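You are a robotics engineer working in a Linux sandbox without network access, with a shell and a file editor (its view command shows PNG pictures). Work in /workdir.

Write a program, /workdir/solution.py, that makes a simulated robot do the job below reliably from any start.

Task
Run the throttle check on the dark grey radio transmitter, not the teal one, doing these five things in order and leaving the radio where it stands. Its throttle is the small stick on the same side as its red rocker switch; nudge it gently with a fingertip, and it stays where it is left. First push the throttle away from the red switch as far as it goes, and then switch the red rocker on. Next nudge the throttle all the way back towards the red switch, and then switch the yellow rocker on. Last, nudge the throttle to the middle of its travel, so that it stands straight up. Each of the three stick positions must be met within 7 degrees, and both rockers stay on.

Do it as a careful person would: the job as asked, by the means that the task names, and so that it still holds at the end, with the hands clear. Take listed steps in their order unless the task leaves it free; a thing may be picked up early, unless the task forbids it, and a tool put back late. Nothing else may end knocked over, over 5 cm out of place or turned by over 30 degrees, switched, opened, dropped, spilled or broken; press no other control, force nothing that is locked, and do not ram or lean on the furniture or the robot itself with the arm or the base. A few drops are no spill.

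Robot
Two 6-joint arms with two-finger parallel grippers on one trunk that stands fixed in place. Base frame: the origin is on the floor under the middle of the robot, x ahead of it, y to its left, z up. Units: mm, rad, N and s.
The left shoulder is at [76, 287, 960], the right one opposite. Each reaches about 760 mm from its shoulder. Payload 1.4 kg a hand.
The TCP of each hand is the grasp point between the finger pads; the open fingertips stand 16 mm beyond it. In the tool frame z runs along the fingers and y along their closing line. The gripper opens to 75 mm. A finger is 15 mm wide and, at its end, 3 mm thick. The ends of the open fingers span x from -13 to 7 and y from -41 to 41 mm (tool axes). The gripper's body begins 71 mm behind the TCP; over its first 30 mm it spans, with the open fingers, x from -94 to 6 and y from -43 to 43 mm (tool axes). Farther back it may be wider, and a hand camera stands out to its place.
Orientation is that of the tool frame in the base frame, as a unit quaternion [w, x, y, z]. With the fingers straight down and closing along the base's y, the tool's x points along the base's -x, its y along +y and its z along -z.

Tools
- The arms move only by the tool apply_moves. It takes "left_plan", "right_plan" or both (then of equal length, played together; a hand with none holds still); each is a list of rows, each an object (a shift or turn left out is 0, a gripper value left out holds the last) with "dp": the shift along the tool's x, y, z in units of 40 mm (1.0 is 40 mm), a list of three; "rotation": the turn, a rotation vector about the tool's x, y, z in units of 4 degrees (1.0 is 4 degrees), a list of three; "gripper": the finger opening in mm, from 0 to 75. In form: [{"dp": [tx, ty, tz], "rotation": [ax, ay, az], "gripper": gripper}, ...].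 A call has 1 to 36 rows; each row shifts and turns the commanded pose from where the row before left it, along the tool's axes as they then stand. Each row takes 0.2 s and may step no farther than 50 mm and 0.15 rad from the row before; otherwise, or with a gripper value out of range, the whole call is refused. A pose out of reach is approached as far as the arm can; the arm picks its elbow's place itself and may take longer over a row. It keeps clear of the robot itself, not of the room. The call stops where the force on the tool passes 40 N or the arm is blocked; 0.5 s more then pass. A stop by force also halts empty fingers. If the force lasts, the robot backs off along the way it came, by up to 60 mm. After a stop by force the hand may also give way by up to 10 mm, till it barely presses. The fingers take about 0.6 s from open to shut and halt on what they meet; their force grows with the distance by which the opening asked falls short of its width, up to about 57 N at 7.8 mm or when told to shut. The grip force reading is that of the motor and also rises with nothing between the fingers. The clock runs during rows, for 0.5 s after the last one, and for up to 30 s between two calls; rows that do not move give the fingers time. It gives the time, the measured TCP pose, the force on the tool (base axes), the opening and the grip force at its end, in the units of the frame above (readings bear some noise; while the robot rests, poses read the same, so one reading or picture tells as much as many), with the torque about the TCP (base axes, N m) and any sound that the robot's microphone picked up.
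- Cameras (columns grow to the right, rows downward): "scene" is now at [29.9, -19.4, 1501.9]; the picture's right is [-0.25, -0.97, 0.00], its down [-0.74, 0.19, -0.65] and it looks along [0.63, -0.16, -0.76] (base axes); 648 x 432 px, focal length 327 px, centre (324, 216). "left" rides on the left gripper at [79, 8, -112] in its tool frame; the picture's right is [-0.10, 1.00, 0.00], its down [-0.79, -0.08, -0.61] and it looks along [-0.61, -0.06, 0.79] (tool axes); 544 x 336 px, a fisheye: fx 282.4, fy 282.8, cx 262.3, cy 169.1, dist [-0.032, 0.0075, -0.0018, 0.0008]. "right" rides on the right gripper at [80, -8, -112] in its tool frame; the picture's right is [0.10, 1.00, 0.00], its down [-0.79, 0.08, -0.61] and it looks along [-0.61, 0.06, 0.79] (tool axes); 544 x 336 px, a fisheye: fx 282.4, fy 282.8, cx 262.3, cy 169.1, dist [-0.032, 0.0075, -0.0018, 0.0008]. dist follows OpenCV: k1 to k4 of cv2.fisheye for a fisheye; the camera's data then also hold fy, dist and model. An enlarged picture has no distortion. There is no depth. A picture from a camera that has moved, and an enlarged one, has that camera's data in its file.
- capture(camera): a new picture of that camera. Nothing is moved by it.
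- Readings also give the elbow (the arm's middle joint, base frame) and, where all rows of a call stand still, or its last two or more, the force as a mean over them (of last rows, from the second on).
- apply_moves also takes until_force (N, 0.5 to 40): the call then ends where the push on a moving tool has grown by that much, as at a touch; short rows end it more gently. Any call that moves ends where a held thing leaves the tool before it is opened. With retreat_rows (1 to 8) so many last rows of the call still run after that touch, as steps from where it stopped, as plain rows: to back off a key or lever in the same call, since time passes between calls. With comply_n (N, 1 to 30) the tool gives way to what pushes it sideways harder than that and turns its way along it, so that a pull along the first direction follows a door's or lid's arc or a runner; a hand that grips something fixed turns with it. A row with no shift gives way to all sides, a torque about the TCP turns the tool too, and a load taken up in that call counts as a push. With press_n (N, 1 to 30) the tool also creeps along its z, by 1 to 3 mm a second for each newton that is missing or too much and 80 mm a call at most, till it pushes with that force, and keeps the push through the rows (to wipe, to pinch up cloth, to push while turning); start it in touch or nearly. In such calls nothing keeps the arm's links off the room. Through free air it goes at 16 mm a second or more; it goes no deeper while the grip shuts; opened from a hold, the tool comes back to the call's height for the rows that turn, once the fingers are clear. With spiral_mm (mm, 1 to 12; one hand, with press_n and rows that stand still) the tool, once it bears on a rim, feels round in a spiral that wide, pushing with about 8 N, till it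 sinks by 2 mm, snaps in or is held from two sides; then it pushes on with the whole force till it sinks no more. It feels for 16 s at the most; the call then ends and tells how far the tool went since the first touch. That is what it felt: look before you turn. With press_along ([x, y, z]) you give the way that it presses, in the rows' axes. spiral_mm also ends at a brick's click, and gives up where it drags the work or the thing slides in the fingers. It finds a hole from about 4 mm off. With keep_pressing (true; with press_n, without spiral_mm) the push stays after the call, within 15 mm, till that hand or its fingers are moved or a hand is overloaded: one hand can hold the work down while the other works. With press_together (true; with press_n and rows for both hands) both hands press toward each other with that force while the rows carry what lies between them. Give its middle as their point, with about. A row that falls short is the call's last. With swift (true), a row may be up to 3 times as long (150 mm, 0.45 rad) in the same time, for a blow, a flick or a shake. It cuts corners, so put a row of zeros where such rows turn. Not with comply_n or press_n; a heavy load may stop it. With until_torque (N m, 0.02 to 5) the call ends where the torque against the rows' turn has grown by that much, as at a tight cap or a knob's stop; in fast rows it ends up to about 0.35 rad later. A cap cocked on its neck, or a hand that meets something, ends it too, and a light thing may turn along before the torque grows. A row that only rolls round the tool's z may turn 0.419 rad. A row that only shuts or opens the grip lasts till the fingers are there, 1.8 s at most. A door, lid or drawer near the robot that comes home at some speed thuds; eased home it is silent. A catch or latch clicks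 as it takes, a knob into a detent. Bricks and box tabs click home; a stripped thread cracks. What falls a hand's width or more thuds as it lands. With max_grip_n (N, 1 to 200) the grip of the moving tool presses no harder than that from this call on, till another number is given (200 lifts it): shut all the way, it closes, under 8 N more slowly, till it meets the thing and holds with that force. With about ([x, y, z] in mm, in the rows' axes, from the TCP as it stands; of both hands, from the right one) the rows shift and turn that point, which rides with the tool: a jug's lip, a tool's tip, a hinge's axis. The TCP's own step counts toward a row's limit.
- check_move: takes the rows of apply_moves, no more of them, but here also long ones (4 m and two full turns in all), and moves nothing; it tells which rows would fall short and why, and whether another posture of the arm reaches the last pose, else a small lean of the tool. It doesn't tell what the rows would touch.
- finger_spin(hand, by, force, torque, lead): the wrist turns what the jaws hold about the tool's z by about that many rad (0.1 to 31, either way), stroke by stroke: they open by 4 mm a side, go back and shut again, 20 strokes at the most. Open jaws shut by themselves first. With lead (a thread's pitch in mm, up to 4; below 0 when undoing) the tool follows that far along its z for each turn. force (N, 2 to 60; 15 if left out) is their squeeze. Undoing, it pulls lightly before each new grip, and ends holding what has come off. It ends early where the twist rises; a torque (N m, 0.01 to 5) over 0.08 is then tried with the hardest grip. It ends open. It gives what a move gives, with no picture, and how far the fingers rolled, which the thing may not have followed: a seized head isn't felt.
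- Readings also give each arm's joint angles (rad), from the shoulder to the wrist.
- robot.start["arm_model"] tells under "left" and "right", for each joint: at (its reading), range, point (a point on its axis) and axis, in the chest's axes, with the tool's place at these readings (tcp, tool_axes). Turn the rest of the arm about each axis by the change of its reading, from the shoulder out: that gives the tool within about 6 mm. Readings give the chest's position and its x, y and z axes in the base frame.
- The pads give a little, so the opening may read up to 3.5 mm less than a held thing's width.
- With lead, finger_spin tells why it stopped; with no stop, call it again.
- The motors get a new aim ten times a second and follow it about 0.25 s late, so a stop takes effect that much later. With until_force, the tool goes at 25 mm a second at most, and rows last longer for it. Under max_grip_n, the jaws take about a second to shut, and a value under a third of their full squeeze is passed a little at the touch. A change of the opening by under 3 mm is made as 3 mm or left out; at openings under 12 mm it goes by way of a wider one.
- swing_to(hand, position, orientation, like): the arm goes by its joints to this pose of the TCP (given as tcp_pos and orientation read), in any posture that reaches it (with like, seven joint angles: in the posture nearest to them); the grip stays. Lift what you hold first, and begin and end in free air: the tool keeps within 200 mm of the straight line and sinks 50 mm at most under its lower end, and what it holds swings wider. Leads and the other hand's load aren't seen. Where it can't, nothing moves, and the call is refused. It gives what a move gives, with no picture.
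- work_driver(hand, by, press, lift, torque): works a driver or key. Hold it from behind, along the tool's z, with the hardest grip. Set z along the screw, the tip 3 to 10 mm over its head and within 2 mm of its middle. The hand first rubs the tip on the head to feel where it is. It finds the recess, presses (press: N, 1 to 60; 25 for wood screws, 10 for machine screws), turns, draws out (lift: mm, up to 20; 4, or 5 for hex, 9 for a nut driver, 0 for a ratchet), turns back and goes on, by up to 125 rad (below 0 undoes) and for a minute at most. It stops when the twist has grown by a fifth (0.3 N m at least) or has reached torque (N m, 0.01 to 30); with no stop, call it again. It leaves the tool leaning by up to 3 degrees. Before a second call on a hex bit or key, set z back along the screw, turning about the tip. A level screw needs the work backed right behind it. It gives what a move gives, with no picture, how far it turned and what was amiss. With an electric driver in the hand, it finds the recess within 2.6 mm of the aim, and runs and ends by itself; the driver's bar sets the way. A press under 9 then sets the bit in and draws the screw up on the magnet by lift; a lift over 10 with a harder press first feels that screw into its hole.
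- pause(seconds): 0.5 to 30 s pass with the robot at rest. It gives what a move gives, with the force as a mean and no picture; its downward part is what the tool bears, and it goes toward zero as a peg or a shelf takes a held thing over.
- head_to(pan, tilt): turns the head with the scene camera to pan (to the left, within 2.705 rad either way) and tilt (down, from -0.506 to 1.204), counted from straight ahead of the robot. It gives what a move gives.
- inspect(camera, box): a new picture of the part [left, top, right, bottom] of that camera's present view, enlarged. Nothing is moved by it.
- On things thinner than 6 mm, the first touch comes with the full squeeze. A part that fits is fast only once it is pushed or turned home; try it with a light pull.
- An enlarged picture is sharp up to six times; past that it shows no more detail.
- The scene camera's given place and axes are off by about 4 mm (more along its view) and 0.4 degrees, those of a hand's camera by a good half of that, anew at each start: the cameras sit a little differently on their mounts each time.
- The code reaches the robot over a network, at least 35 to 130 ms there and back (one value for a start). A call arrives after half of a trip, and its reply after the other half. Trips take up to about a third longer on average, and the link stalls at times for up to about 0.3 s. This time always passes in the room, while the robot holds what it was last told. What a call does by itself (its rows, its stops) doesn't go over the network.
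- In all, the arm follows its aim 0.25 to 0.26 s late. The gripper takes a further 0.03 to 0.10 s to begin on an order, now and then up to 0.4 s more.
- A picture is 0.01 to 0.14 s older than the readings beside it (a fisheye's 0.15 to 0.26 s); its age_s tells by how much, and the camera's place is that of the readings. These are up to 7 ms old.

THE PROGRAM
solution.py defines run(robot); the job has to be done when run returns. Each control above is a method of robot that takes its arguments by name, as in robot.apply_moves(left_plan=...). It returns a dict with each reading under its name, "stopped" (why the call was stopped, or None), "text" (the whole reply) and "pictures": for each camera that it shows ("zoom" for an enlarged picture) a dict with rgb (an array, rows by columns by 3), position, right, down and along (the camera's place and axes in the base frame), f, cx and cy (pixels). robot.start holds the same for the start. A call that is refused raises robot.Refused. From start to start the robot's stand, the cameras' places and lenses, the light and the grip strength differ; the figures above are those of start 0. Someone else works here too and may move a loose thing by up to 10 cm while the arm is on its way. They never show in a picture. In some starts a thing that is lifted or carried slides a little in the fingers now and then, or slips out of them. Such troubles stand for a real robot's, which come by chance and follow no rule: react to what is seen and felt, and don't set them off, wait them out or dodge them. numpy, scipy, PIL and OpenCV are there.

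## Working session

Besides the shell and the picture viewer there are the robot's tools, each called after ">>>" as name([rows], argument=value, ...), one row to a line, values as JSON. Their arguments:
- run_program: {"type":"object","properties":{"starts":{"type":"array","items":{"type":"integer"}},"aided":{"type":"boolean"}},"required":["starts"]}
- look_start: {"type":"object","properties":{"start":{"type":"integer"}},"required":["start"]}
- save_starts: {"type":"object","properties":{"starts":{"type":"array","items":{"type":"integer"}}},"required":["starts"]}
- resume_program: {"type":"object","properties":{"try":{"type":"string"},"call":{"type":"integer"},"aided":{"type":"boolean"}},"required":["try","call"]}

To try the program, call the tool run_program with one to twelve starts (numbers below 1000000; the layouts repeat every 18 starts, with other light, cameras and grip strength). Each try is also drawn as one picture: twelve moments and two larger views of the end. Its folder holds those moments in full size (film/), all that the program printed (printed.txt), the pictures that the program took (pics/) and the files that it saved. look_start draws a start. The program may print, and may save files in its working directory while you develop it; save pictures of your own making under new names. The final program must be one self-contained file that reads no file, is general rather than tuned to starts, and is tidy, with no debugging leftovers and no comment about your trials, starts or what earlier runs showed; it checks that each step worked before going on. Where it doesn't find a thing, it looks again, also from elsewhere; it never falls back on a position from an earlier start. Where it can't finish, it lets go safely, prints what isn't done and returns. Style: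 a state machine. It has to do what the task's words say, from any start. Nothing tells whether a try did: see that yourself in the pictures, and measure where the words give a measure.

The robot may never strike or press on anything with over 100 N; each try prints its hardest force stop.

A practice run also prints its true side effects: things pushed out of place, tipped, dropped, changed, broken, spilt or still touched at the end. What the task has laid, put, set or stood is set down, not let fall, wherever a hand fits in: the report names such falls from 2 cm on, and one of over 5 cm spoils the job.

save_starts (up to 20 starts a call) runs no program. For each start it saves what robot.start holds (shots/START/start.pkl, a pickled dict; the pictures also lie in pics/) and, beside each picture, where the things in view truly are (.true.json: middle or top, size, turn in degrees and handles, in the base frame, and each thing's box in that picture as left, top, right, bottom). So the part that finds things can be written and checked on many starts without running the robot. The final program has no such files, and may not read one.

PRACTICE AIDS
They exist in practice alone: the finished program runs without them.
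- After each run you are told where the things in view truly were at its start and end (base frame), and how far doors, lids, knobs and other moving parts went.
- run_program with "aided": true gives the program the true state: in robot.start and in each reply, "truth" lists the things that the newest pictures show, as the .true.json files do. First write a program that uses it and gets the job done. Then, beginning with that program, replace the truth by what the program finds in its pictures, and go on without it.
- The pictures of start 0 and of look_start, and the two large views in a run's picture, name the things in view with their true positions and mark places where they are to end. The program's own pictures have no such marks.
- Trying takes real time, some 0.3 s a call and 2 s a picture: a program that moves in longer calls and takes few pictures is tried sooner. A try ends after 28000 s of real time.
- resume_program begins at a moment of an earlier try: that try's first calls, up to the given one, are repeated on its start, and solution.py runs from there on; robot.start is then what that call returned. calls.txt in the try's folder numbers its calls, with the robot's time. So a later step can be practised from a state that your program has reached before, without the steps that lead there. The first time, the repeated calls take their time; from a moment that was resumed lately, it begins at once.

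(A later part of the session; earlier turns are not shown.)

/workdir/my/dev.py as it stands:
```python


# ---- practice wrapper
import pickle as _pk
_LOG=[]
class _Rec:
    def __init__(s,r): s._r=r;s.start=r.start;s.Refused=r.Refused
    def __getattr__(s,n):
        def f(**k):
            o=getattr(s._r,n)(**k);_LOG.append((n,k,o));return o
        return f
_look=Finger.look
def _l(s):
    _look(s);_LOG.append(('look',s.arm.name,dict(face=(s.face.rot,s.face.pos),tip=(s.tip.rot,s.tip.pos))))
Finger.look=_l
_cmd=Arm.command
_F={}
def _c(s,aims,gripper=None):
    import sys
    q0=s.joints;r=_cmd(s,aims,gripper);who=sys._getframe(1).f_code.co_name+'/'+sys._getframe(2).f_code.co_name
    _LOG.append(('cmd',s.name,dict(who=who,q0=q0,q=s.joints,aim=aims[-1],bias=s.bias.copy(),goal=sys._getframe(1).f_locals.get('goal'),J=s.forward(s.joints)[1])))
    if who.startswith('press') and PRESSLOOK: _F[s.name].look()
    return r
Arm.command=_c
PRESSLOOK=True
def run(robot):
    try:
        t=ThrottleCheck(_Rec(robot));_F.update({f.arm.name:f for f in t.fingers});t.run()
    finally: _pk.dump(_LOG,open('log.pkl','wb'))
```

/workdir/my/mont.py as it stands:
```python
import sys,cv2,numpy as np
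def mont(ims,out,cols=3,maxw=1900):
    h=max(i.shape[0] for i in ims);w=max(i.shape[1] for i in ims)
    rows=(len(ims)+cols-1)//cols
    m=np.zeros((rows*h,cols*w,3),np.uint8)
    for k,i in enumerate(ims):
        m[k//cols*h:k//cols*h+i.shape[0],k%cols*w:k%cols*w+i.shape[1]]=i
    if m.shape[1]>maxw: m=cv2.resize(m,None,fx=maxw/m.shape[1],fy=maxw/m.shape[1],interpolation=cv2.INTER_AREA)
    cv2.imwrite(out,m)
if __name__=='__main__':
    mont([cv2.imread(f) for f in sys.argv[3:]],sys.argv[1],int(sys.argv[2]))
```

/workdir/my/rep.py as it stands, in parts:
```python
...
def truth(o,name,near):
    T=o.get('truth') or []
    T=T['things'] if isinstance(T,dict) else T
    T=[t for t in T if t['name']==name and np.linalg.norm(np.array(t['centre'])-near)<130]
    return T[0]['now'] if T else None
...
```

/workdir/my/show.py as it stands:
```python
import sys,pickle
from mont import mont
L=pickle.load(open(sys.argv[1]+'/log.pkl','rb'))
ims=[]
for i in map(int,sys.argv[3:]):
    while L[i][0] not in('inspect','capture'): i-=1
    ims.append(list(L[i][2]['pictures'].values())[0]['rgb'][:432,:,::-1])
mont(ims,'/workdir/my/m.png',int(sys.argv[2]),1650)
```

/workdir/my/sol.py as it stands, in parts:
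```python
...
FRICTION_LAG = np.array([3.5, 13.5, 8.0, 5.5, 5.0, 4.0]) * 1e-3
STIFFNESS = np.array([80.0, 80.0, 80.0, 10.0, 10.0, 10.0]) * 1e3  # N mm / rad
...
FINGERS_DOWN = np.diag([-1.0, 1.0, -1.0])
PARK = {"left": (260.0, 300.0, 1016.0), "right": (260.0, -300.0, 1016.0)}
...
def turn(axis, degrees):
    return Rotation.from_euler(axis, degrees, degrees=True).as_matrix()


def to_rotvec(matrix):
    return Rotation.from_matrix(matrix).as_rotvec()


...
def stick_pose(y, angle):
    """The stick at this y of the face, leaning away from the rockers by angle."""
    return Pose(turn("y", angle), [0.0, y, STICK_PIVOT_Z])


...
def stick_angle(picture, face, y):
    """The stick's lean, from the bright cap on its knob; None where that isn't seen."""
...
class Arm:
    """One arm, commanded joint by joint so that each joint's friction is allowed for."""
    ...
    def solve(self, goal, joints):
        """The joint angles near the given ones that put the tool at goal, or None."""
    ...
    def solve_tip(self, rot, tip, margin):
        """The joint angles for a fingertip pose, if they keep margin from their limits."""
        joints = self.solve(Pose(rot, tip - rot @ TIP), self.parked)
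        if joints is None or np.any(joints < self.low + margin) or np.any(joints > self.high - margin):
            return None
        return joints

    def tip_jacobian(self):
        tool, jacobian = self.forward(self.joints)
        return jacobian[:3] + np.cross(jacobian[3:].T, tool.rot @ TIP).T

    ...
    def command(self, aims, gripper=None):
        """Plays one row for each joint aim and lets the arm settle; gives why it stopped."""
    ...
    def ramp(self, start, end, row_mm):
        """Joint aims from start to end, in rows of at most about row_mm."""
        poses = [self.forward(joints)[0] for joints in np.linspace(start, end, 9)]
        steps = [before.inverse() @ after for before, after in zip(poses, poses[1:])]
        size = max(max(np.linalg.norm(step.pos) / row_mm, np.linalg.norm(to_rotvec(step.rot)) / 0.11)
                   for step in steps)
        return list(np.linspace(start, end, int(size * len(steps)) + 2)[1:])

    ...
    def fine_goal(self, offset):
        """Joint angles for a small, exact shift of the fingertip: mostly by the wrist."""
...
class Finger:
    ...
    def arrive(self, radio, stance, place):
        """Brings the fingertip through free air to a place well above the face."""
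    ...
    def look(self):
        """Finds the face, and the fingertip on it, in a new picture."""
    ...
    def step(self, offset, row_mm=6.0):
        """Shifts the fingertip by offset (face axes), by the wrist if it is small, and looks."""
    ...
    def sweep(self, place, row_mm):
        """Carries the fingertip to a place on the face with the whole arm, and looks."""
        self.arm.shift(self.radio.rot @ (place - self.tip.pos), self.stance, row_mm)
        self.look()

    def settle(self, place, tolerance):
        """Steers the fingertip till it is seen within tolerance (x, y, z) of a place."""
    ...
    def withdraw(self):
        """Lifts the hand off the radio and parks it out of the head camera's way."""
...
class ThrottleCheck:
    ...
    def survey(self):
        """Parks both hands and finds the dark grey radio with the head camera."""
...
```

```bash
cd /workdir/my; python rep.py ../runs/007_start0 | tail -24 | cut -c1-200; ls ../runs/007_start0; cat ../shots/0/pics/*scene*.true.json | python -c "
import sys,json
d=json.load(sys.stdin)
T=d['things'] if isinstance(d,dict) else d
for t in T:
    if 'radio' in t['name']: print(json.dumps(t))
" | head -8
```

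```text
45 r [-23.5 -65.    4.1] stick   -  -13.0 press/_exp F[-1.5, -1.0, 10.6] tau[-0.16, -4.84, -2.54, -0.78, -0.79, 0.1] aim-q[  0.  63.  28. 100.  70. -16.] []
49 r [-23.5 -65.    4. ] stick   -  -13.0 press/_exp F[1.0, 0.2, 17.3] tau[-0.2, -8.54, -5.5, -2.0, -1.28, 0.28] aim-q[  2.  97.  54. 152. 124. -25.] []
64 l [ 5.3 65.8 55.7] stick -13.4-13.0 move/arrive miss [-0.9  0.  -0.2]
68 l [-25.7  42.7  38.5] stick -13.2-13.0 move/shift miss [-1.9  0.1 -1.7]
72 l [-24.7  42.1  26.6] stick -13.2-13.1 move/shift miss [-0.9  0.  -0.7]
76 l [-24.7  42.3  16.6] stick -13.2-13.1 move/shift miss [-1.9  2.1 -1.4]
80 l [-22.4  42.3  14.5] stick -13.2-13.1 press_push/_exp F[-5.2, 2.3, 0.1] tau[0.27, 0.79, 1.78, 1.19, -0.15, -0.19] aim-q[ -1.   5.   7. -17.   9.   4.] []
84 l [-17.5  42.8  14. ] stick -13.2-13.1 press_push/_exp F[-3.1, 1.1, 0.2] tau[0.29, 0.44, 1.04, 0.73, -0.09, -0.12] aim-q[-1.  3.  3. -8.  2. -1.] []
88 l [-16.4  42.4  14.4] stick -12.2-13.0 press_push/_exp F[-2.8, 1.3, 0.7] tau[0.09, 0.06, 0.72, 0.55, -0.08, -0.11] aim-q[  1.  -0.   3. -16.  11.   2.] []
92 l [-16.3  42.5  13.2] stick -12.6-13.0 press_push/_exp F[-1.7, 0.9, 0.7] tau[0.01, -0.1, 0.37, 0.32, -0.08, -0.06] aim-q[ -0.  -2.   0. -25.  15.   1.] []
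96 l [-16.2  42.5  13.1] stick -12.4-13.0 press_push/_exp F[-2.0, 1.1, 1.2] tau[-0.0, -0.34, 0.29, 0.31, -0.2, -0.06] aim-q[ -0.  -5.  -1. -35.  21.   4.] []
100 l [-16.1  42.5  13.1] stick -12.4-13.0 press_push/_exp F[-0.2, -0.4, 1.1] tau[0.28, -0.52, -0.29, -0.05, -0.23, -0.0] aim-q[ -1.  -8.  -4. -44.  27.   7.] []
104 l [-16.1  42.5  13.1] stick -12.4-13.0 press_push/_exp F[-3.7, 1.5, 0.3] tau[0.24, 0.4, 1.14, 0.77, -0.15, -0.14] aim-q[ -0. -12.  -5. -55.  32.   8.] []
108 l [-15.9  42.7  12.9] stick -12.4-13.0 press_push/_exp F[-1.3, 1.0, -0.4] tau[-0.1, 0.51, 0.7, 0.44, -0.02, -0.05] aim-q[ -1. -14.  -6. -63.  32.   9.] []
112 l [-15.6  42.8  13. ] stick -12.4-13.0 press_push/_exp F[-5.1, 1.4, -0.2] tau[0.65, 0.92, 1.78, 1.16, -0.23, -0.2] aim-q[ -1. -17.  -4. -68.  30.  16.] []
116 l [-15.1  42.9  13.3] stick -12.6-13.0 press_push/_exp F[2.3, -0.4, -1.6] tau[-0.41, 0.53, -0.18, -0.29, 0.25, 0.09] aim-q[ -3. -19.  -6. -61.  24.  15.] []
120 l [-14.8  43.1  13.5] stick -12.6-12.9 press_push/_exp F[-0.3, -0.2, -1.7] tau[0.21, 0.93, 0.63, 0.22, 0.03, -0.06] aim-q[ -3. -23.  -4. -64.  22.  17.] []
124 l [-14.5  43.4  13.7] stick -12.6-12.9 press_push/_exp F[-0.2, 0.0, -1.6] tau[0.09, 0.94, 0.65, 0.27, 0.01, -0.03] aim-q[ -5. -25.  -4. -67.  18.  14.] []
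128 l [-14.2  43.5  14.3] stick -12.6-12.9 press_push/_exp F[-0.5, 0.0, -2.7] tau[0.18, 1.57, 1.11, 0.44, 0.08, -0.07] aim-q[ -5. -25.  -8. -65.  17.  13.] []
132 l [-14.   43.6  14.5] stick -12.6-12.9 press_push/_exp F[0.1, 0.1, -1.8] tau[-0.05, 1.01, 0.64, 0.24, 0.08, -0.01] aim-q[ -5. -27.  -7. -73.  20.  14.] []
136 l [-13.8  44.   15.2] stick -12.8-12.9 press_push/_exp F[-0.4, -0.3, -2.7] tau[0.25, 1.51, 1.01, 0.37, 0.06, -0.03] aim-q[ -5. -27.  -9. -75.  17.  14.] []
140 l [-13.6  44.2  16.5] stick -12.6-12.9 press_push/_exp F[0.6, -0.1, -1.6] tau[-0.06, 0.83, 0.41, 0.11, 0.04, 0.0] aim-q[ -5. -27. -11. -68.  18.  14.] []
144 l [-13.9  44.6  16.8] stick -12.8-12.9 _exp/run
152 r [-25.1 -65.8   4.3] stick   -  -12.4 press/_exp F[-0.5, -1.5, -0.6] tau[-0.54, 0.35, 0.4, 0.14, 0.19, -0.09] aim-q[ 3.  1. -5. 18. -2. -2.] []
calls.txt
film
film.png
log.pkl
pics
printed.txt
solution.py
{"name": "radio throttle stick", "centre": [535.0, 45.0, 800.0], "handles": [[534.0, 45.0, 803.0]], "moves": "turns", "axis": [0.0, 1.0, 0.0], "pivot": [542.0, 45.0, 770.0], "now": -13.0, "shut_open": [-26.0, 26.0]}
{"name": "radio power switch", "centre": [492.0, 52.0, 783.0], "handles": [[483.0, 52.0, 786.0]], "moves": "turns", "axis": [0.0, -1.0, 0.0], "pivot": [492.0, 52.0, 782.0], "now": -7.0, "shut_open": [-7.0, 7.0], "box": [249, 265, 257, 274]}
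{"name": "radio arm switch", "centre": [492.0, -52.0, 783.0], "handles": [[483.0, -52.0, 786.0]], "moves": "turns", "axis": [0.0, -1.0, 0.0], "pivot": [492.0, -52.0, 782.0], "now": -7.0, "shut_open": [-7.0, 7.0], "box": [289, 256, 297, 266]}
{"name": "radio power switch", "centre": [492.0, -248.0, 783.0], "handles": [[483.0, -248.0, 786.0]], "moves": "turns", "axis": [0.0, -1.0, 0.0], "pivot": [492.0, -248.0, 782.0], "now": -7.0, "shut_open": [-7.0, 7.0]}
{"name": "radio roll stick", "centre": [542.0, -45.0, 801.0], "handles": [[542.0, -45.0, 804.0]], "moves": "turns", "axis": [1.0, 0.0, 0.0], "pivot": [542.0, -45.0, 770.0], "now": 0.0, "shut_open": [-26.0, 26.0]}
{"name": "radio throttle stick", "centre": [529.0, -255.0, 797.0], "handles": [[527.0, -255.0, 801.0]], "moves": "turns", "axis": [0.0, 1.0, 0.0], "pivot": [542.0, -255.0, 770.0], "now": -26.0, "shut_open": [-26.0, 26.0]}
{"name": "radio transmitter", "centre": [533.0, 0.0, 759.0], "size": [160.0, 151.0, 38.0], "yaw": -90.0, "tilt": 0, "foot_top_z": [740.0, 778.0], "box": [240, 233, 306, 289]}
{"name": "radio arm switch", "centre": [492.0, -352.0, 783.0], "handles": [[483.0, -352.0, 786.0]], "moves": "turns", "axis": [0.0, -1.0, 0.0], "pivot": [492.0, -352.0, 782.0], "now": -7.0, "shut_open": [-7.0, 7.0], "box": [397, 234, 406, 242]}
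```

```bash
cd /workdir/my; python show.py ../runs/007_start0 3 4 49 64 88 120 140; ls ../runs/007_start0/film
```

```text
00_0s.png
01_6s.png
02_12s.png
03_18s.png
04_24s.png
05_37s.png
06_43s.png
07_55s.png
08_61s.png
09_67s.png
10_81s.png
11_85s.png
```

View /workdir/my/m.png

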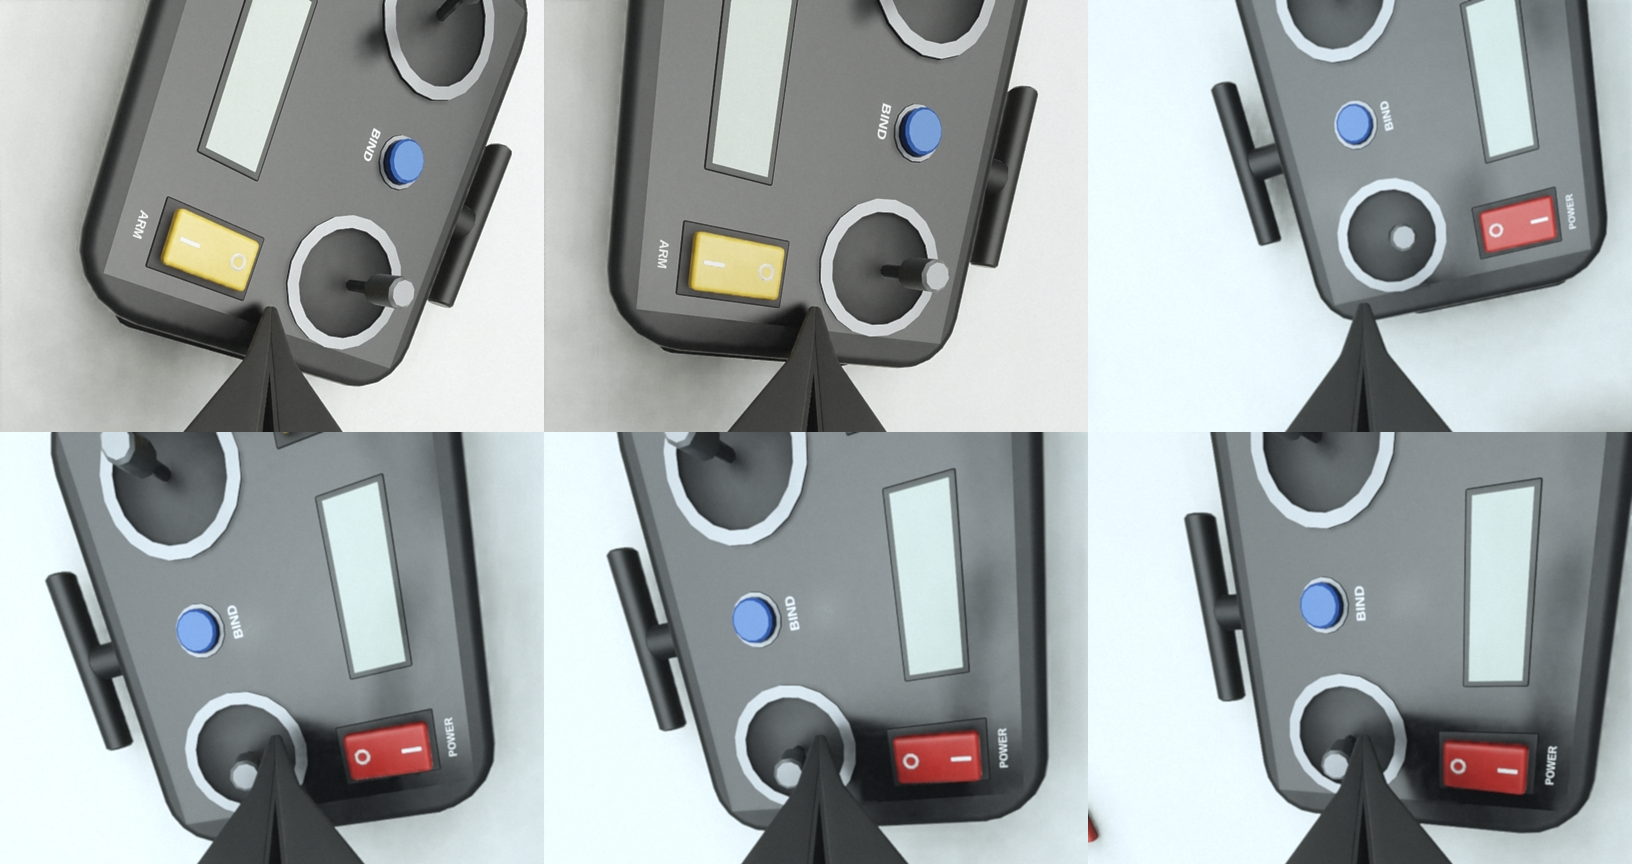

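View /workdir/runs/007_start0/film/07_55s.png

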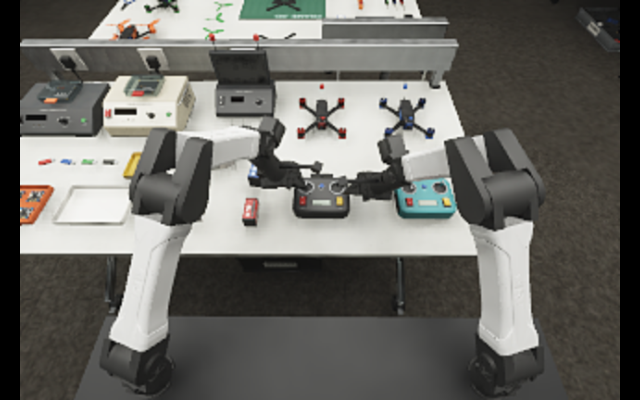

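```bash
cd /workdir/my; cat > reach.py <<'E'
import pickle
from sol import *
np.set_printoptions(precision=2,suppress=True,linewidth=200)
class R: pass
r=R();r.start=pickle.load(open('../shots/0/start.pkl','rb'))
A={n:Arm(r,n) for n in PARK}
if __name__=='__main__':
  print(A['right'].low,A['right'].high)
  for org in ([542,0,778],[492,-50,778]):
    for fw,sd,z in [(10,30,0),(20,30,0),(0,30,0),(20,30,20),(20,45,-80),(20,30,-30),(30,30,0)]:
        st=turn('y',-fw)@turn('x',sd)@turn('z',z)@FINGERS_DOWN
        a=A['right'];q=a.solve_tip(st,np.array(org)+[-24,-5,3.],0.0)
        if q is None: print(org,fw,sd,z,None);continue
        a.joints=q;print(org,fw,sd,z,q,a.tip_jacobian().T@[0,0,-30]/1e3)
E
python reach.py
```

```text
[-2.58 -1.54  0.03 -1.54  0.03 -2.06] [3.02 2.06 3.05 1.54 3.11 2.06]
[542, 0, 778] 10 30 0 [0.41 1.05 1.07 0.64 1.16 0.44] [ 0.   15.52  8.64  1.44  2.52 -0.66]
[542, 0, 778] 20 30 0 [0.43 0.91 1.37 0.33 1.23 0.43] [ 0.   15.58  9.34  2.59  2.01 -0.63]
[542, 0, 778] 0 30 0 [0.39 1.31 0.57 1.05 1.09 0.44] [ 0.   15.46  7.81  0.26  2.97 -0.67]
[542, 0, 778] 20 30 20 [0.46 0.9  1.36 0.34 1.25 0.1 ] [ 0.   15.64  9.45  2.64  1.6  -0.43]
[542, 0, 778] 20 45 -80 [ 0.3   0.94  1.66 -0.04  0.92  1.76] [ 0.   15.16  8.77  3.42  3.61 -0.6 ]
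[542, 0, 778] 20 30 -30 [0.39 0.9  1.44 0.28 1.22 0.92] [ 0.   15.49  9.29  2.76  2.51 -0.77]
[542, 0, 778] 30 30 0 [0.45 0.81 1.61 0.04 1.31 0.4 ] [ 0.   15.63  9.89  3.69  1.5  -0.58]
[492, -50, 778] 10 30 0 [0.35 0.8  1.55 0.44 1.14 0.38] [ 0.   13.42  7.72  1.23  2.57 -0.66]
[492, -50, 778] 20 30 0 [0.37 0.69 1.77 0.16 1.2  0.37] [ 0.   13.47  8.41  2.42  2.11 -0.63]
[492, -50, 778] 0 30 0 [0.33 0.95 1.28 0.73 1.08 0.37] [ 0.   13.36  6.93  0.02  2.97 -0.67]
[492, -50, 778] 20 30 20 [0.4  0.68 1.77 0.17 1.22 0.05] [ 0.   13.55  8.58  2.5   1.69 -0.43]
[492, -50, 778] 20 45 -80 [ 0.22  0.79  1.97 -0.15  0.88  1.66] [ 0.   12.95  7.31  2.94  3.89 -0.6 ]
[492, -50, 778] 20 30 -30 [0.33 0.7  1.82 0.12 1.18 0.86] [ 0.   13.36  8.26  2.53  2.63 -0.77]
[492, -50, 778] 30 30 0 [ 0.4   0.62  1.97 -0.12  1.27  0.36] [ 0.   13.53  8.94  3.55  1.61 -0.58]
```

```bash
cd /workdir; cat > my/exp.py <<'E'
def _exp(t):
    t.survey();L,R=t.fingers
    st=t.radio.rot@turn('y',-18)@turn('x',30)@FINGERS_DOWN
    R.arrive(t.radio,st,np.array([-30,-8,58.]))
    R.settle(np.array([-27,-8,20.]),(3,3,4));R.settle(np.array([-27,-8,8.]),(2,2,2))
    a=R.arm;travel=a.fine_goal(np.array([0,0,-(R.tip.pos[2]-2.5)]))-a.joints
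    base=a.joints+travel+a.bias;Jt=a.tip_jacobian()
    a.command(a.ramp(a.aim,base+np.sign(travel)*FRICTION_LAG,4));R.look()
    def press(F):
        bend=Jt.T@[0,0,-F]/STIFFNESS
        a.command(a.ramp(a.aim,base+bend+np.clip(bend,-FRICTION_LAG,FRICTION_LAG),10))
    for F in (10,22): press(F)
    try:
        st=t.radio.rot@turn('y',-10)@turn('x',-28)@turn('z',80)@FINGERS_DOWN
        L.arrive(t.radio,st,np.array([0,60,58.]))
        L.settle(np.array([-24,41,42.]),(2,2.5,4));L.sweep(np.array([-24,41,28.]),5);L.settle(np.array([-22,41,21.]),(3,2.5,2.))
        b=L.arm
        def press_push(d,F):
            J=b.tip_jacobian();dq=np.zeros(6);idx=[1,3,4]
            dq[idx]=np.linalg.solve(J[:,idx],d)
            b.command(b.ramp(b.aim,b.joints+dq+b.bias+np.sign(dq)*FRICTION_LAG+J.T@[F,0,0]/STIFFNESS,2))
        F=0;o=L.face.pos
        for i in range(22):
            p=L.tip.pos;e=np.array([0,41,22])-p
            press_push([4,.5*e[1],.5*e[2]],F)
            s=stick_angle(L.picture,L.face,45)
            print(round(F,1),s,(L.face.pos-o).round(0),end='; ')
            F=max(0,F+0.2*(4-(L.tip.pos[0]-p[0])))
            if s and s>24.5 or F>12 or np.linalg.norm(L.face.pos-o)>20: break
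        b.command(b.ramp(b.aim,b.joints+b.bias,4));L.look()
    finally:
        L.withdraw();press(0);R.withdraw()
ThrottleCheck.run=_exp
E
cat my/sol.py my/dev.py my/exp.py > solution.py
```

```text
(no output)
```

>>> run_program(starts=[0], aided=true)

```text
start 0: the program crashed; ended at 84 s after 77 calls; force stops 0; side effects: radio is still touched; picture: runs/008_start0/film.png
truly, at the start (base frame, mm): radio throttle stick middle [535.0, 45.0, 800.0], turned to -13.0 degrees (shut -26.0, open 26.0); radio power switch middle [492.0, 52.0, 783.0], turned to -7.0 degrees (shut -7.0, open 7.0); radio arm switch middle [492.0, -52.0, 783.0], turned to -7.0 degrees (shut -7.0, open 7.0); radio power switch middle [492.0, -248.0, 783.0], turned to -7.0 degrees (shut -7.0, open 7.0); radio roll stick middle [542.0, -45.0, 801.0], turned to 0.0 degrees (shut -26.0, open 26.0); radio throttle stick middle [529.0, -255.0, 797.0], turned to -26.0 degrees (shut -26.0, open 26.0); battery pack middle [470.0, 200.0, 759.0], turned 0.0 degrees; radio transmitter middle [533.0, 0.0, 759.0], turned -90.0 degrees; radio arm switch middle [492.0, -352.0, 783.0], turned to -7.0 degrees (shut -7.0, open 7.0); radio transmitter middle [533.0, -300.0, 759.0], turned -90.0 degrees; radio roll stick middle [542.0, -345.0, 801.0], turned to 0.0 degrees (shut -26.0, open 26.0); sign stand middle [473.0, 400.0, 781.0], turned -90.0 degrees; battery pack middle [610.0, 200.0, 762.0], turned -6.0 degrees
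truly, at the end (base frame, mm): radio throttle stick middle [560.0, 41.0, 800.0], turned to -11.3 degrees (shut -26.0, open 26.0); radio power switch middle [518.0, 56.0, 783.0], turned to -7.0 degrees (shut -7.0, open 7.0); radio arm switch middle [499.0, -46.0, 783.0], turned to -7.0 degrees (shut -7.0, open 7.0); radio transmitter middle [549.0, -3.0, 759.0], turned -101.0 degrees; radio roll stick middle [549.0, -49.0, 801.0], turned to -0.0 degrees (shut -26.0, open 26.0); battery pack middle [470.0, 200.0, 759.0], turned 0.0 degrees; battery pack middle [610.0, 200.0, 762.0], turned -6.0 degrees; radio power switch middle [492.0, -248.0, 783.0], turned to -7.0 degrees (shut -7.0, open 7.0); radio throttle stick middle [529.0, -255.0, 797.0], turned to -26.0 degrees (shut -26.0, open 26.0); quadcopter nose left motor middle [790.0, -72.0, 766.0], turned to 0.0 degrees (shut 0.0, open 360.0); quadcopter nose right motor middle [790.0, 72.0, 766.0], turned to 0.0 degrees (shut 0.0, open 360.0); radio transmitter middle [533.0, -300.0, 759.0], turned -90.0 degrees; radio roll stick middle [542.0, -345.0, 801.0], turned to 0.0 degrees (shut -26.0, open 26.0); radio arm switch middle [492.0, -352.0, 783.0], turned to -7.0 degrees (shut -7.0, open 7.0); sign stand middle [473.0, 400.0, 781.0], turned -90.0 degrees; quadcopter nose right motor middle [790.0, -228.0, 766.0], turned to 0.0 degrees (shut 0.0, open 360.0)
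truly, parts that move: radio throttle stick turns from -26 (shut) to 26 (open) degrees: -13 at the start, -13.1 to -12.8 on the way, -12.8 at the end; radio power switch turns from -7 (shut) to 7 (open) degrees: -7 at the start, -7 to -7 on the way, -7 at the end; radio arm switch turns from -7 (shut) to 7 (open) degrees: -7 at the start, -7 to -7 on the way, -7 at the end; radio power switch turns from -7 (shut) to 7 (open) degrees: -7 at the start, -7 to -7 on the way, -7 at the end; radio roll stick turns from -26 (shut) to 26 (open) degrees: 0 at the start, 0 to 0 on the way, 0 at the end; radio throttle stick turns from -26 (shut) to 26 (open) degrees: -26 at the start, -26 to -26 on the way, -26 at the end; radio arm switch turns from -7 (shut) to 7 (open) degrees: -7 at the start, -7 to -7 on the way, -7 at the end; radio roll stick turns from -26 (shut) to 26 (open) degrees: 0 at the start, 0 to 0 on the way, 0 at the end
0 -13.400000000000055 [ 0.  0. -0.]; 0.3 -12.800000000000058 [1. 1. 0.]; 0.3 -12.800000000000058 [ 0.  1. -1.]; 1.1 -12.800000000000058 [ 1.  2. -1.]; 1.9 -12.800000000000058 [ 3.  3. -1.]; 2.7 -12.800000000000058 [ 3.  4. -1.]; 3.5 -12.600000000000058 [ 3.  4. -1.]; 4.3 -12.600000000000058 [ 4.  5. -1.]; 5.0 -12.600000000000058 [ 4.  5. -2.]; 5.8 -12.600000000000058 [ 5.  6. -1.]; 6.6 -12.600000000000058 [10.  5. -1.]; 7.4 -12.400000000000059 [12.  4. -1.]; 8.1 -12.400000000000059 [17.  3. -0.]; 8.8 -12.00000000000006 [23.  2.  0.]; Traceback (most recent call last):
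  File "<frozen runpy>", line 203, in _run_module_as_main
  File "<frozen runpy>", line 88, in _run_code
  File "solution.py", line 853, in run
    t=ThrottleCheck(_Rec(robot));_F.update({f.arm.name:f for f in t.fingers});t.run()
                                                                              ~~~~~^^
  File "solution.py", line 886, in _exp
    L.withdraw();press(0);R.withdraw()
                 ~~~~~^^^
  File "solution.py", line 865, in press
    a.command(a.ramp(a.aim,base+bend+np.clip(bend,-FRICTION_LAG,FRICTION_LAG),10))
    ~~~~~~~~~^^^^^^^^^^^^^^^^^^^^^^^^^^^^^^^^^^^^^^^^^^^^^^^^^^^^^^^^^^^^^^^^^^^^^
  File "solution.py", line 847, in _c
    if who.startswith('press') and PRESSLOOK: _F[s.name].look()
                                              ~~~~~~~~~~~~~~~^^
  File "solution.py", line 839, in _l
    _look(s);_LOG.append(('look',s.arm.name,dict(face=(s.face.rot,s.face.pos),tip=(s.tip.rot,s.tip.pos))))
    ~~~~~^^^
  File "solution.py", line 555, in look
    raise Setback("the radio has been moved")
<run_path>.Setback: the radio has been moved
```

```bash
cd /workdir/my; python rep.py ../runs/008_start0 | tail -24 | sed 's/tau\[[^]]*\]//' | cut -c1-200; python show.py ../runs/008_start0 3 45 76 112; tail -22 ../runs/008_start0/calls.txt | cut -c1-60 | head -12
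```

```text
30 r [-27.8  -7.4   3.2] stick   -  -13.0 _exp/run
34 r [-27.6  -7.3   2.9] stick   -  -13.0 press/_exp F[-0.3, -0.5, 11.2]  aim-q[ -0.  76.  40.  86.  68. -26.] []
38 r [-27.6  -7.3   2.8] stick   -  -13.0 press/_exp F[-0.4, 0.4, 22.8]  aim-q[  0. 150.  77. 175. 149. -53.] []
56 l [ 8.9 65.7 56.3] stick -13.4-13.0 move/arrive miss [1.5 0.2 0.8]
60 l [-25.7  41.2  39. ] stick -13.4-13.0 move/shift miss [-1.7 -0.2 -1.9]
64 l [-25.6  40.6  27.9] stick -13.2-13.1 move/shift miss [-1.9 -0.5 -1.1]
68 l [-22.3  41.6  18.9] stick -13.4-13.1 move/step miss [-0.3  0.2 -1.6]
72 l [-21.8  41.3  18.8] stick -13.4-13.1 move/step miss [ 0.4  0.2 -0.9]
76 l [-22.9  41.3  19.7] stick -13.4-13.1 move/step miss [-0.8  0.3 -1.3]
80 l [-20.4  40.9  20.6] stick -13.4-13.1 press_push/_exp F[0.1, 0.1, -1.1]  aim-q[  1. -18.   1. -10.   7.   5.] []
84 l [-16.4  40.8  21.4] stick -12.8-13.0 press_push/_exp F[-2.1, 1.3, -3.0]  aim-q[ -2. -16.  -1. -12.   4.  -3.] []
88 l [-16.3  40.9  21.6] stick -12.8-13.0 press_push/_exp F[-5.9, 3.2, 0.5]  aim-q[ -2.   7.   0. -29.  14.   3.] []
92 l [-16.3  40.9  21.5] stick -12.8-13.0 press_push/_exp F[-3.4, 1.3, 3.0]  aim-q[ -1.   8.  -0. -47.  19.   6.] []
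96 l [-16.2  40.9  21.5] stick -12.8-13.0 press_push/_exp F[2.3, 1.4, 1.9]  aim-q[ -4.   8.  -8. -58.  25.  11.] []
100 l [-16.2  40.9  21.5] stick -12.8-12.9 press_push/_exp F[-5.2, 0.6, 2.1]  aim-q[ -7.   4.  -6. -81.  33.  16.] []
104 l [-16.2  40.9  21.5] stick -12.6-12.9 press_push/_exp F[-8.0, 2.5, 2.3]  aim-q[-10.   4. -14. -89.  41.  16.] []
108 l [-16.1  40.9  21.5] stick -12.6-12.9 press_push/_exp F[-7.8, 1.9, 2.6]  aim-q[ -14.    3.  -13. -112.   42.   22.] []
112 l [-16.1  40.9  21.5] stick -12.6-12.9 press_push/_exp F[-10.6, 2.0, 1.1]  aim-q[ -16.    1.  -18. -124.   51.   24.] []
116 l [-16.   40.9  21.5] stick -12.6-12.8 press_push/_exp F[-6.5, -0.4, 2.1]  aim-q[ -19.   -1.  -19. -142.   57.   27.] []
120 l [-15.7  41.1  21.6] stick -12.6-12.8 press_push/_exp F[-9.1, -0.2, 0.1]  aim-q[ -21.   -3.  -23. -130.   52.   31.] []
124 l [-15.1  41.5  21.9] stick -12.4-12.7 press_push/_exp F[-10.0, 1.2, 0.8]  aim-q[ -24.   -2.  -29. -152.   60.   31.] []
128 l [-14.7  42.1  22.4] stick -12.4-12.6 press_push/_exp F[-7.7, -0.3, 1.0]  aim-q[ -27.   -5.  -27. -158.   62.   33.] []
132 l [-14.3  42.9  23.1] stick -12.0-12.6 press_push/_exp F[-8.6, -0.4, 1.7]  aim-q[ -30.   -3.  -32. -165.   61.   37.] []
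136 l [-14.6  43.5  22.7] stick -12.6-12.5 _exp/run
56 56.5 s apply_moves
57 56.5 s inspect
58 58.1 s apply_moves
59 58.2 s inspect
60 59.8 s apply_moves
61 59.9 s inspect
62 61.5 s apply_moves
63 61.6 s inspect
64 63.2 s apply_moves
65 63.3 s inspect
66 65.3 s apply_moves
67 65.3 s inspect
```

View /workdir/my/m.png

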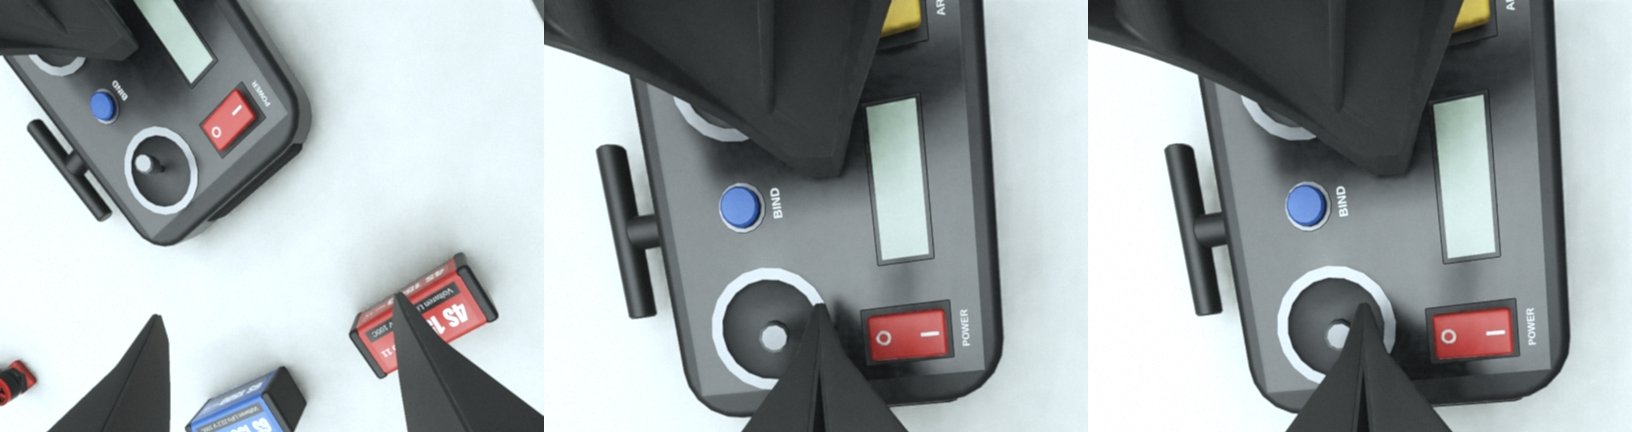

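```bash
cd /workdir/my; cat > jam.py <<'E'
import sys,pickle
from rep import *
L=pickle.load(open(sys.argv[1]+'/log.pkl','rb'));R0=None
for i,(n,k,o) in enumerate(L):
    if n=='inspect': pic=o
    if n=='cmd': c=o
    if n=='look' and k=='left' and i>=int(sys.argv[2]):
        R=o['tip'][0]
        if R0 is None: R0=R;q0=c['q'];F0=o['face'][0]
        print(i,o['tip'][1],'rot',np.degrees(to_rotvec(R@R0.T)),'radio',np.degrees(to_rotvec(o['face'][0]@F0.T)),'dq',((c['q']-q0)*1e3).round(),truth(pic,'radio throttle stick',o['face'][1]))
    if n=='cmd' and k=='left' and i>136: print(i,o['who'],((o['q']-q0)*1e3).round())
E
python jam.py ../runs/008_start0 84
```

```text
84 [-16.4  40.8  21.4] rot [0. 0. 0.] radio [0. 0. 0.] dq [0. 0. 0. 0. 0. 0.] -13.0
88 [-16.3  40.9  21.6] rot [ 0.1 -0.1 -0.1] radio [-0.1  0.1  0.1] dq [ 1.  2.  0. -1.  1.  0.] -13.0
92 [-16.3  40.9  21.5] rot [ 0.1 -0.  -0. ] radio [-0.1  0.   0.2] dq [-2.  2. -2.  1.  2.  0.] -13.0
96 [-16.2  40.9  21.5] rot [ 0.1 -0.1 -0.1] radio [-0.  -0.1  0.4] dq [-4.  1.  0. -3.  5. -0.] -13.0
100 [-16.2  40.9  21.5] rot [ 0.1 -0.1 -0.1] radio [ 0.  -0.1  0.4] dq [-6.  3. -3.  1.  5. -2.] -12.9
104 [-16.2  40.9  21.5] rot [ 0.1 -0.1 -0.1] radio [ 0.1 -0.2  0.4] dq [-7.  3. -1. -3.  4. -2.] -12.9
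108 [-16.1  40.9  21.5] rot [ 0.2 -0.2 -0.2] radio [ 0.2 -0.2  0.5] dq [-7.  2. -3. -0.  8. -4.] -12.9
112 [-16.1  40.9  21.5] rot [ 0.2 -0.1 -0.2] radio [ 0.2 -0.3  0.5] dq [-7.  2. -3. -1. 10. -4.] -12.9
116 [-16.   40.9  21.5] rot [ 0.2 -0.2 -0.2] radio [ 0.3 -0.4  0.5] dq [-7.  2. -5.  0. 12. -4.] -12.8
120 [-15.7  41.1  21.6] rot [ 0.4 -1.3  1.5] radio [ 0.5 -0.9 -0.9] dq [ -8.   4.  -6. -26.  25.  -5.] -12.8
124 [-15.1  41.5  21.9] rot [ 0.8 -2.8  4.4] radio [ 0.6 -0.4 -3.4] dq [ -7.   3.  -4. -45.  36.  -2.] -12.7
128 [-14.7  42.1  22.4] rot [ 1.3 -4.5  7.9] radio [ 0.8 -0.4 -6.4] dq [ -7.   5.  -7. -73.  51.   2.] -12.6
132 [-14.3  42.9  23.1] rot [ 2.  -6.5 11.9] radio [ 1.1 -0.4 -9.8] dq [  -6.    6.   -7. -109.   74.    4.] -12.6
136 [-14.6  43.5  22.7] rot [ 2.3 -6.5 11.9] radio [  0.7  -0.  -10.3] dq [  -2.    7.   -8. -103.   67.    3.] -12.5
138 move/withdraw [ -27.   78. -296.  235.  -21. -143.]
140 move/withdraw [ -310.  -955.   315.   966.   396. -1849.]
```

```bash
cd /workdir/my; python - <<'E'
import pickle
for run,a in (('008_start0',128),('007_start0',140),('006_start0',0)):
  L=pickle.load(open('../runs/%s/log.pkl'%run,'rb'));print(run);s=[]
  for i,(n,k,o) in enumerate(L):
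    if i>=a and n not in('cmd','look'):
        T=[t for t in (o.get('truth') or []) if t['name']=='radio throttle stick' and t['centre'][1]>-100]
        s.append('%d %s %.0fs %s'%(i,n[:2],o['clock'],[t['now'] for t in T]))
  print('; '.join(s))
L=pickle.load(open('../runs/008_start0/log.pkl','rb'))
print(L[137][2]['text'][:300])
E
```

```text
008_start0Traceback (most recent call last):
  File "<stdin>", line 7, in <module>
KeyError: 'clock'
```

```bash
cd /workdir/my; python - <<'E'
import pickle
for run,a in (('008_start0',128),('007_start0',140),('006_start0',30)):
  L=pickle.load(open('../runs/%s/log.pkl'%run,'rb'));print(run);s=[]
  for i,(n,k,o) in enumerate(L):
    if i>=a and n not in('cmd','look'):
        T=[t for t in (o.get('truth') or []) if t['name']=='radio throttle stick' and t['centre'][1]>-100]
        if T: s.append('%d%s %s'%(i,n[:1],T[0]['now']))
  print('; '.join(s))
L=pickle.load(open('../runs/008_start0/log.pkl','rb'))
for r in L[137][1]['left_plan']: print([round(x*40,1) for x in r['dp']],[round(x*4,1) for x in r['rotation']])
E
```

```text
008_start0
129a -12.6; 131i -12.6; 133a -12.5; 135i -12.5; 137a -11.3; 139a -11.3; 141a -11.3; 143i -11.3
007_start0
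141a -12.9; 143i -12.9; 145a -12.4; 147a -12.4; 149a -12.4; 151i -12.4; 153a -12.4; 155a -12.4
006_start0
30a -13.0; 32i -13.0; 34a -13.0; 36i -13.0; 38a -13.0; 40i -13.0; 42a -13.0; 44i -13.0; 46a -13.0; 48i -13.0; 50a -13.0; 52i -13.0; 54a -12.9; 56i -12.9; 58a -12.9; 60i -12.9; 62a -12.9; 64i -12.9; 66a -12.9; 68i -12.9; 69a -12.8; 71a -12.8; 73h -12.8; 74c -12.8; 75i -12.8; 76a -12.8; 78i -12.8; 80a -12.8; 82i -12.8; 84a -12.8; 86i -12.8; 88a -12.8; 90i -12.8; 92a -12.8; 94i -12.8; 96a -12.8; 98i -12.8; 100a -12.8; 102i -12.8; 104a -12.8; 106i -12.8; 108a -12.8; 110i -12.8; 112a -12.8; 114i -12.8; 116a -12.8; 118i -12.8; 120a -12.8; 122i -12.8; 124a -12.8; 126i -12.8; 127a -12.3; 129a -12.3; 131h -12.3; 132c -12.3; 133i -12.3; 134a -12.3; 136i -12.3; 138a -12.3; 140i -12.3; 142a -12.3; 144i -12.3; 146a -12.3; 148i -12.3; 150a -12.3; 152i -12.3; 154a -12.3; 156i -12.3; 158a -12.3; 160i -12.3; 162a -12.3; 164i -12.3; 166a -12.3; 168i -12.3; 170a -12.3; 172i -12.3; 174a -12.3; 176i -12.3; 178a -12.3; 180i -12.3; 181a -12.2; 183a -12.2; 185h -12.2; 186c -12.2; 187i -12.2; 188a -12.2; 190i -12.2; 191i -12.2; 192a -12.2; 194h -12.2; 195c -12.2; 196i -12.2; 197a -12.2; 199i -12.2; 200i -12.2; 201a -12.2; 203h -12.2; 204c -12.2; 205i -12.2; 206a -12.2; 208i -12.2; 209i -12.2; 210a -12.2; 212h -12.2; 213c -12.2; 214i -12.2; 215a -12.2; 217i -12.2; 218i -12.2; 219a -12.2
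[-0.5, 4.1, 3.9] [-1.1, 0.4, 0.0]
[3.6, -4.6, -6.9] [-2.4, 0.9, 1.7]
[3.7, -3.5, -8.5] [-2.3, 1.1, 1.6]
[4.0, -2.4, -10.0] [-2.2, 1.2, 1.6]
[0.0, 0.0, 0.0] [0.0, 0.0, 0.0]
```

```bash
cd /workdir; cat > my/exp.py <<'E'
def _exp(t):
    t.survey();L,R=t.fingers
    st=t.radio.rot@turn('y',-18)@turn('x',30)@FINGERS_DOWN
    R.arrive(t.radio,st,np.array([-30,-8,58.]))
    R.settle(np.array([-27,-8,20.]),(3,3,4));R.settle(np.array([-27,-8,8.]),(2,2,2))
    a=R.arm;travel=a.fine_goal(np.array([0,0,-(R.tip.pos[2]-2.5)]))-a.joints
    base=a.joints+travel+a.bias;Jt=a.tip_jacobian()
    a.command(a.ramp(a.aim,base+np.sign(travel)*FRICTION_LAG,4));R.look()
    def hold(F):
        bend=Jt.T@[0,0,-F]/STIFFNESS
        a.command(a.ramp(a.aim,base+bend+np.clip(bend,-FRICTION_LAG,FRICTION_LAG),10))
    for F in (10,22): hold(F)
    b=L.arm
    def press_push(d,F):
        J=b.tip_jacobian();dq=np.zeros(6);idx=[1,3,4]
        dq[idx]=np.linalg.solve(J[:,idx],d)
        b.command(b.ramp(b.aim,b.joints+dq+b.bias+np.sign(dq)*FRICTION_LAG+J.T@[F,0,0]/STIFFNESS,2))
    def stroke(way,x,z):
        L.settle(np.array([x,41,44.]),(2,2.5,4));L.sweep(np.array([x,41,z+6]),5);L.settle(np.array([x,41,z]),(3,2.5,1.))
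        F=0;o=L.face.pos
        for i in range(14):
            p=L.tip.pos;e=np.array([0,41,z])-p
            press_push([way*3,.5*e[1],.5*e[2]],way*F)
            s=stick_angle(L.picture,L.face,45)
            F=max(0,F+0.25*(3-way*(L.tip.pos[0]-p[0])))
            if s and way*s>22 or F>5.5 or np.linalg.norm(L.face.pos-o)>12: break
        b.command(b.ramp(b.aim,b.joints+b.bias,4));L.look()
        L.step(np.array([-way*5.,0,0]));L.sweep(L.tip.pos+[-way*3,0,25],8)
    try:
        st=t.radio.rot@turn('y',-10)@turn('x',-28)@turn('z',80)@FINGERS_DOWN
        L.arrive(t.radio,st,np.array([0,60,58.]))
        stroke(-1,9,23.)
        s=stick_angle(L.picture,L.face,45) or -13
        rim=stick_pose(45,s)([-4.8,0,38.5])
        stroke(1,rim[0]-9,rim[2]-1.5)
    finally:
        L.withdraw();hold(0);R.withdraw()
ThrottleCheck.run=_exp
E
cat my/sol.py my/dev.py my/exp.py > solution.py
```

```text
(no output)
```

>>> run_program(starts=[0], aided=true)

```text
start 0: the program ran to its end; ended at 115 s after 109 calls; force stops 0; side effects: none; picture: runs/009_start0/film.png
truly, at the start (base frame, mm): radio throttle stick middle [535.0, 45.0, 800.0], turned to -13.0 degrees (shut -26.0, open 26.0); radio power switch middle [492.0, 52.0, 783.0], turned to -7.0 degrees (shut -7.0, open 7.0); radio arm switch middle [492.0, -52.0, 783.0], turned to -7.0 degrees (shut -7.0, open 7.0); radio power switch middle [492.0, -248.0, 783.0], turned to -7.0 degrees (shut -7.0, open 7.0); radio roll stick middle [542.0, -45.0, 801.0], turned to 0.0 degrees (shut -26.0, open 26.0); radio throttle stick middle [529.0, -255.0, 797.0], turned to -26.0 degrees (shut -26.0, open 26.0); battery pack middle [470.0, 200.0, 759.0], turned 0.0 degrees; radio transmitter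 middle [533.0, 0.0, 759.0], turned -90.0 degrees; radio arm switch middle [492.0, -352.0, 783.0], turned to -7.0 degrees (shut -7.0, open 7.0); radio transmitter middle [533.0, -300.0, 759.0], turned -90.0 degrees; radio roll stick middle [542.0, -345.0, 801.0], turned to 0.0 degrees (shut -26.0, open 26.0); sign stand middle [473.0, 400.0, 781.0], turned -90.0 degrees; battery pack middle [610.0, 200.0, 762.0], turned -6.0 degrees
truly, at the end (base frame, mm): radio throttle stick middle [535.0, 45.0, 800.0], turned to -13.4 degrees (shut -26.0, open 26.0); radio power switch middle [492.0, 52.0, 783.0], turned to -7.0 degrees (shut -7.0, open 7.0); radio arm switch middle [492.0, -52.0, 783.0], turned to -7.0 degrees (shut -7.0, open 7.0); radio power switch middle [492.0, -248.0, 783.0], turned to -7.0 degrees (shut -7.0, open 7.0); radio arm switch middle [492.0, -352.0, 783.0], turned to -7.0 degrees (shut -7.0, open 7.0); sign stand middle [473.0, 400.0, 781.0], turned -90.0 degrees; battery pack middle [470.0, 200.0, 759.0], turned 0.0 degrees; radio throttle stick middle [529.0, -255.0, 797.0], turned to -26.0 degrees (shut -26.0, open 26.0); radio roll stick middle [542.0, -345.0, 801.0], turned to 0.0 degrees (shut -26.0, open 26.0); radio transmitter middle [533.0, -300.0, 759.0], turned -90.0 degrees; radio roll stick middle [542.0, -45.0, 801.0], turned to -0.0 degrees (shut -26.0, open 26.0); battery pack middle [610.0, 200.0, 762.0], turned -6.0 degrees
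truly, parts that move: radio throttle stick turns from -26 (shut) to 26 (open) degrees: -13 at the start, -13.6 to -13 on the way, -13.4 at the end; radio power switch turns from -7 (shut) to 7 (open) degrees: -7 at the start, -7 to -7 on the way, -7 at the end; radio arm switch turns from -7 (shut) to 7 (open) degrees: -7 at the start, -7 to -7 on the way, -7 at the end; radio power switch turns from -7 (shut) to 7 (open) degrees: -7 at the start, -7 to -7 on the way, -7 at the end; radio roll stick turns from -26 (shut) to 26 (open) degrees: 0 at the start, 0 to 0 on the way, -0 at the end; radio throttle stick turns from -26 (shut) to 26 (open) degrees: -26 at the start, -26 to -26 on the way, -26 at the end; radio arm switch turns from -7 (shut) to 7 (open) degrees: -7 at the start, -7 to -7 on the way, -7 at the end; radio roll stick turns from -26 (shut) to 26 (open) degrees: 0 at the start, 0 to 0 on the way, 0 at the end
```

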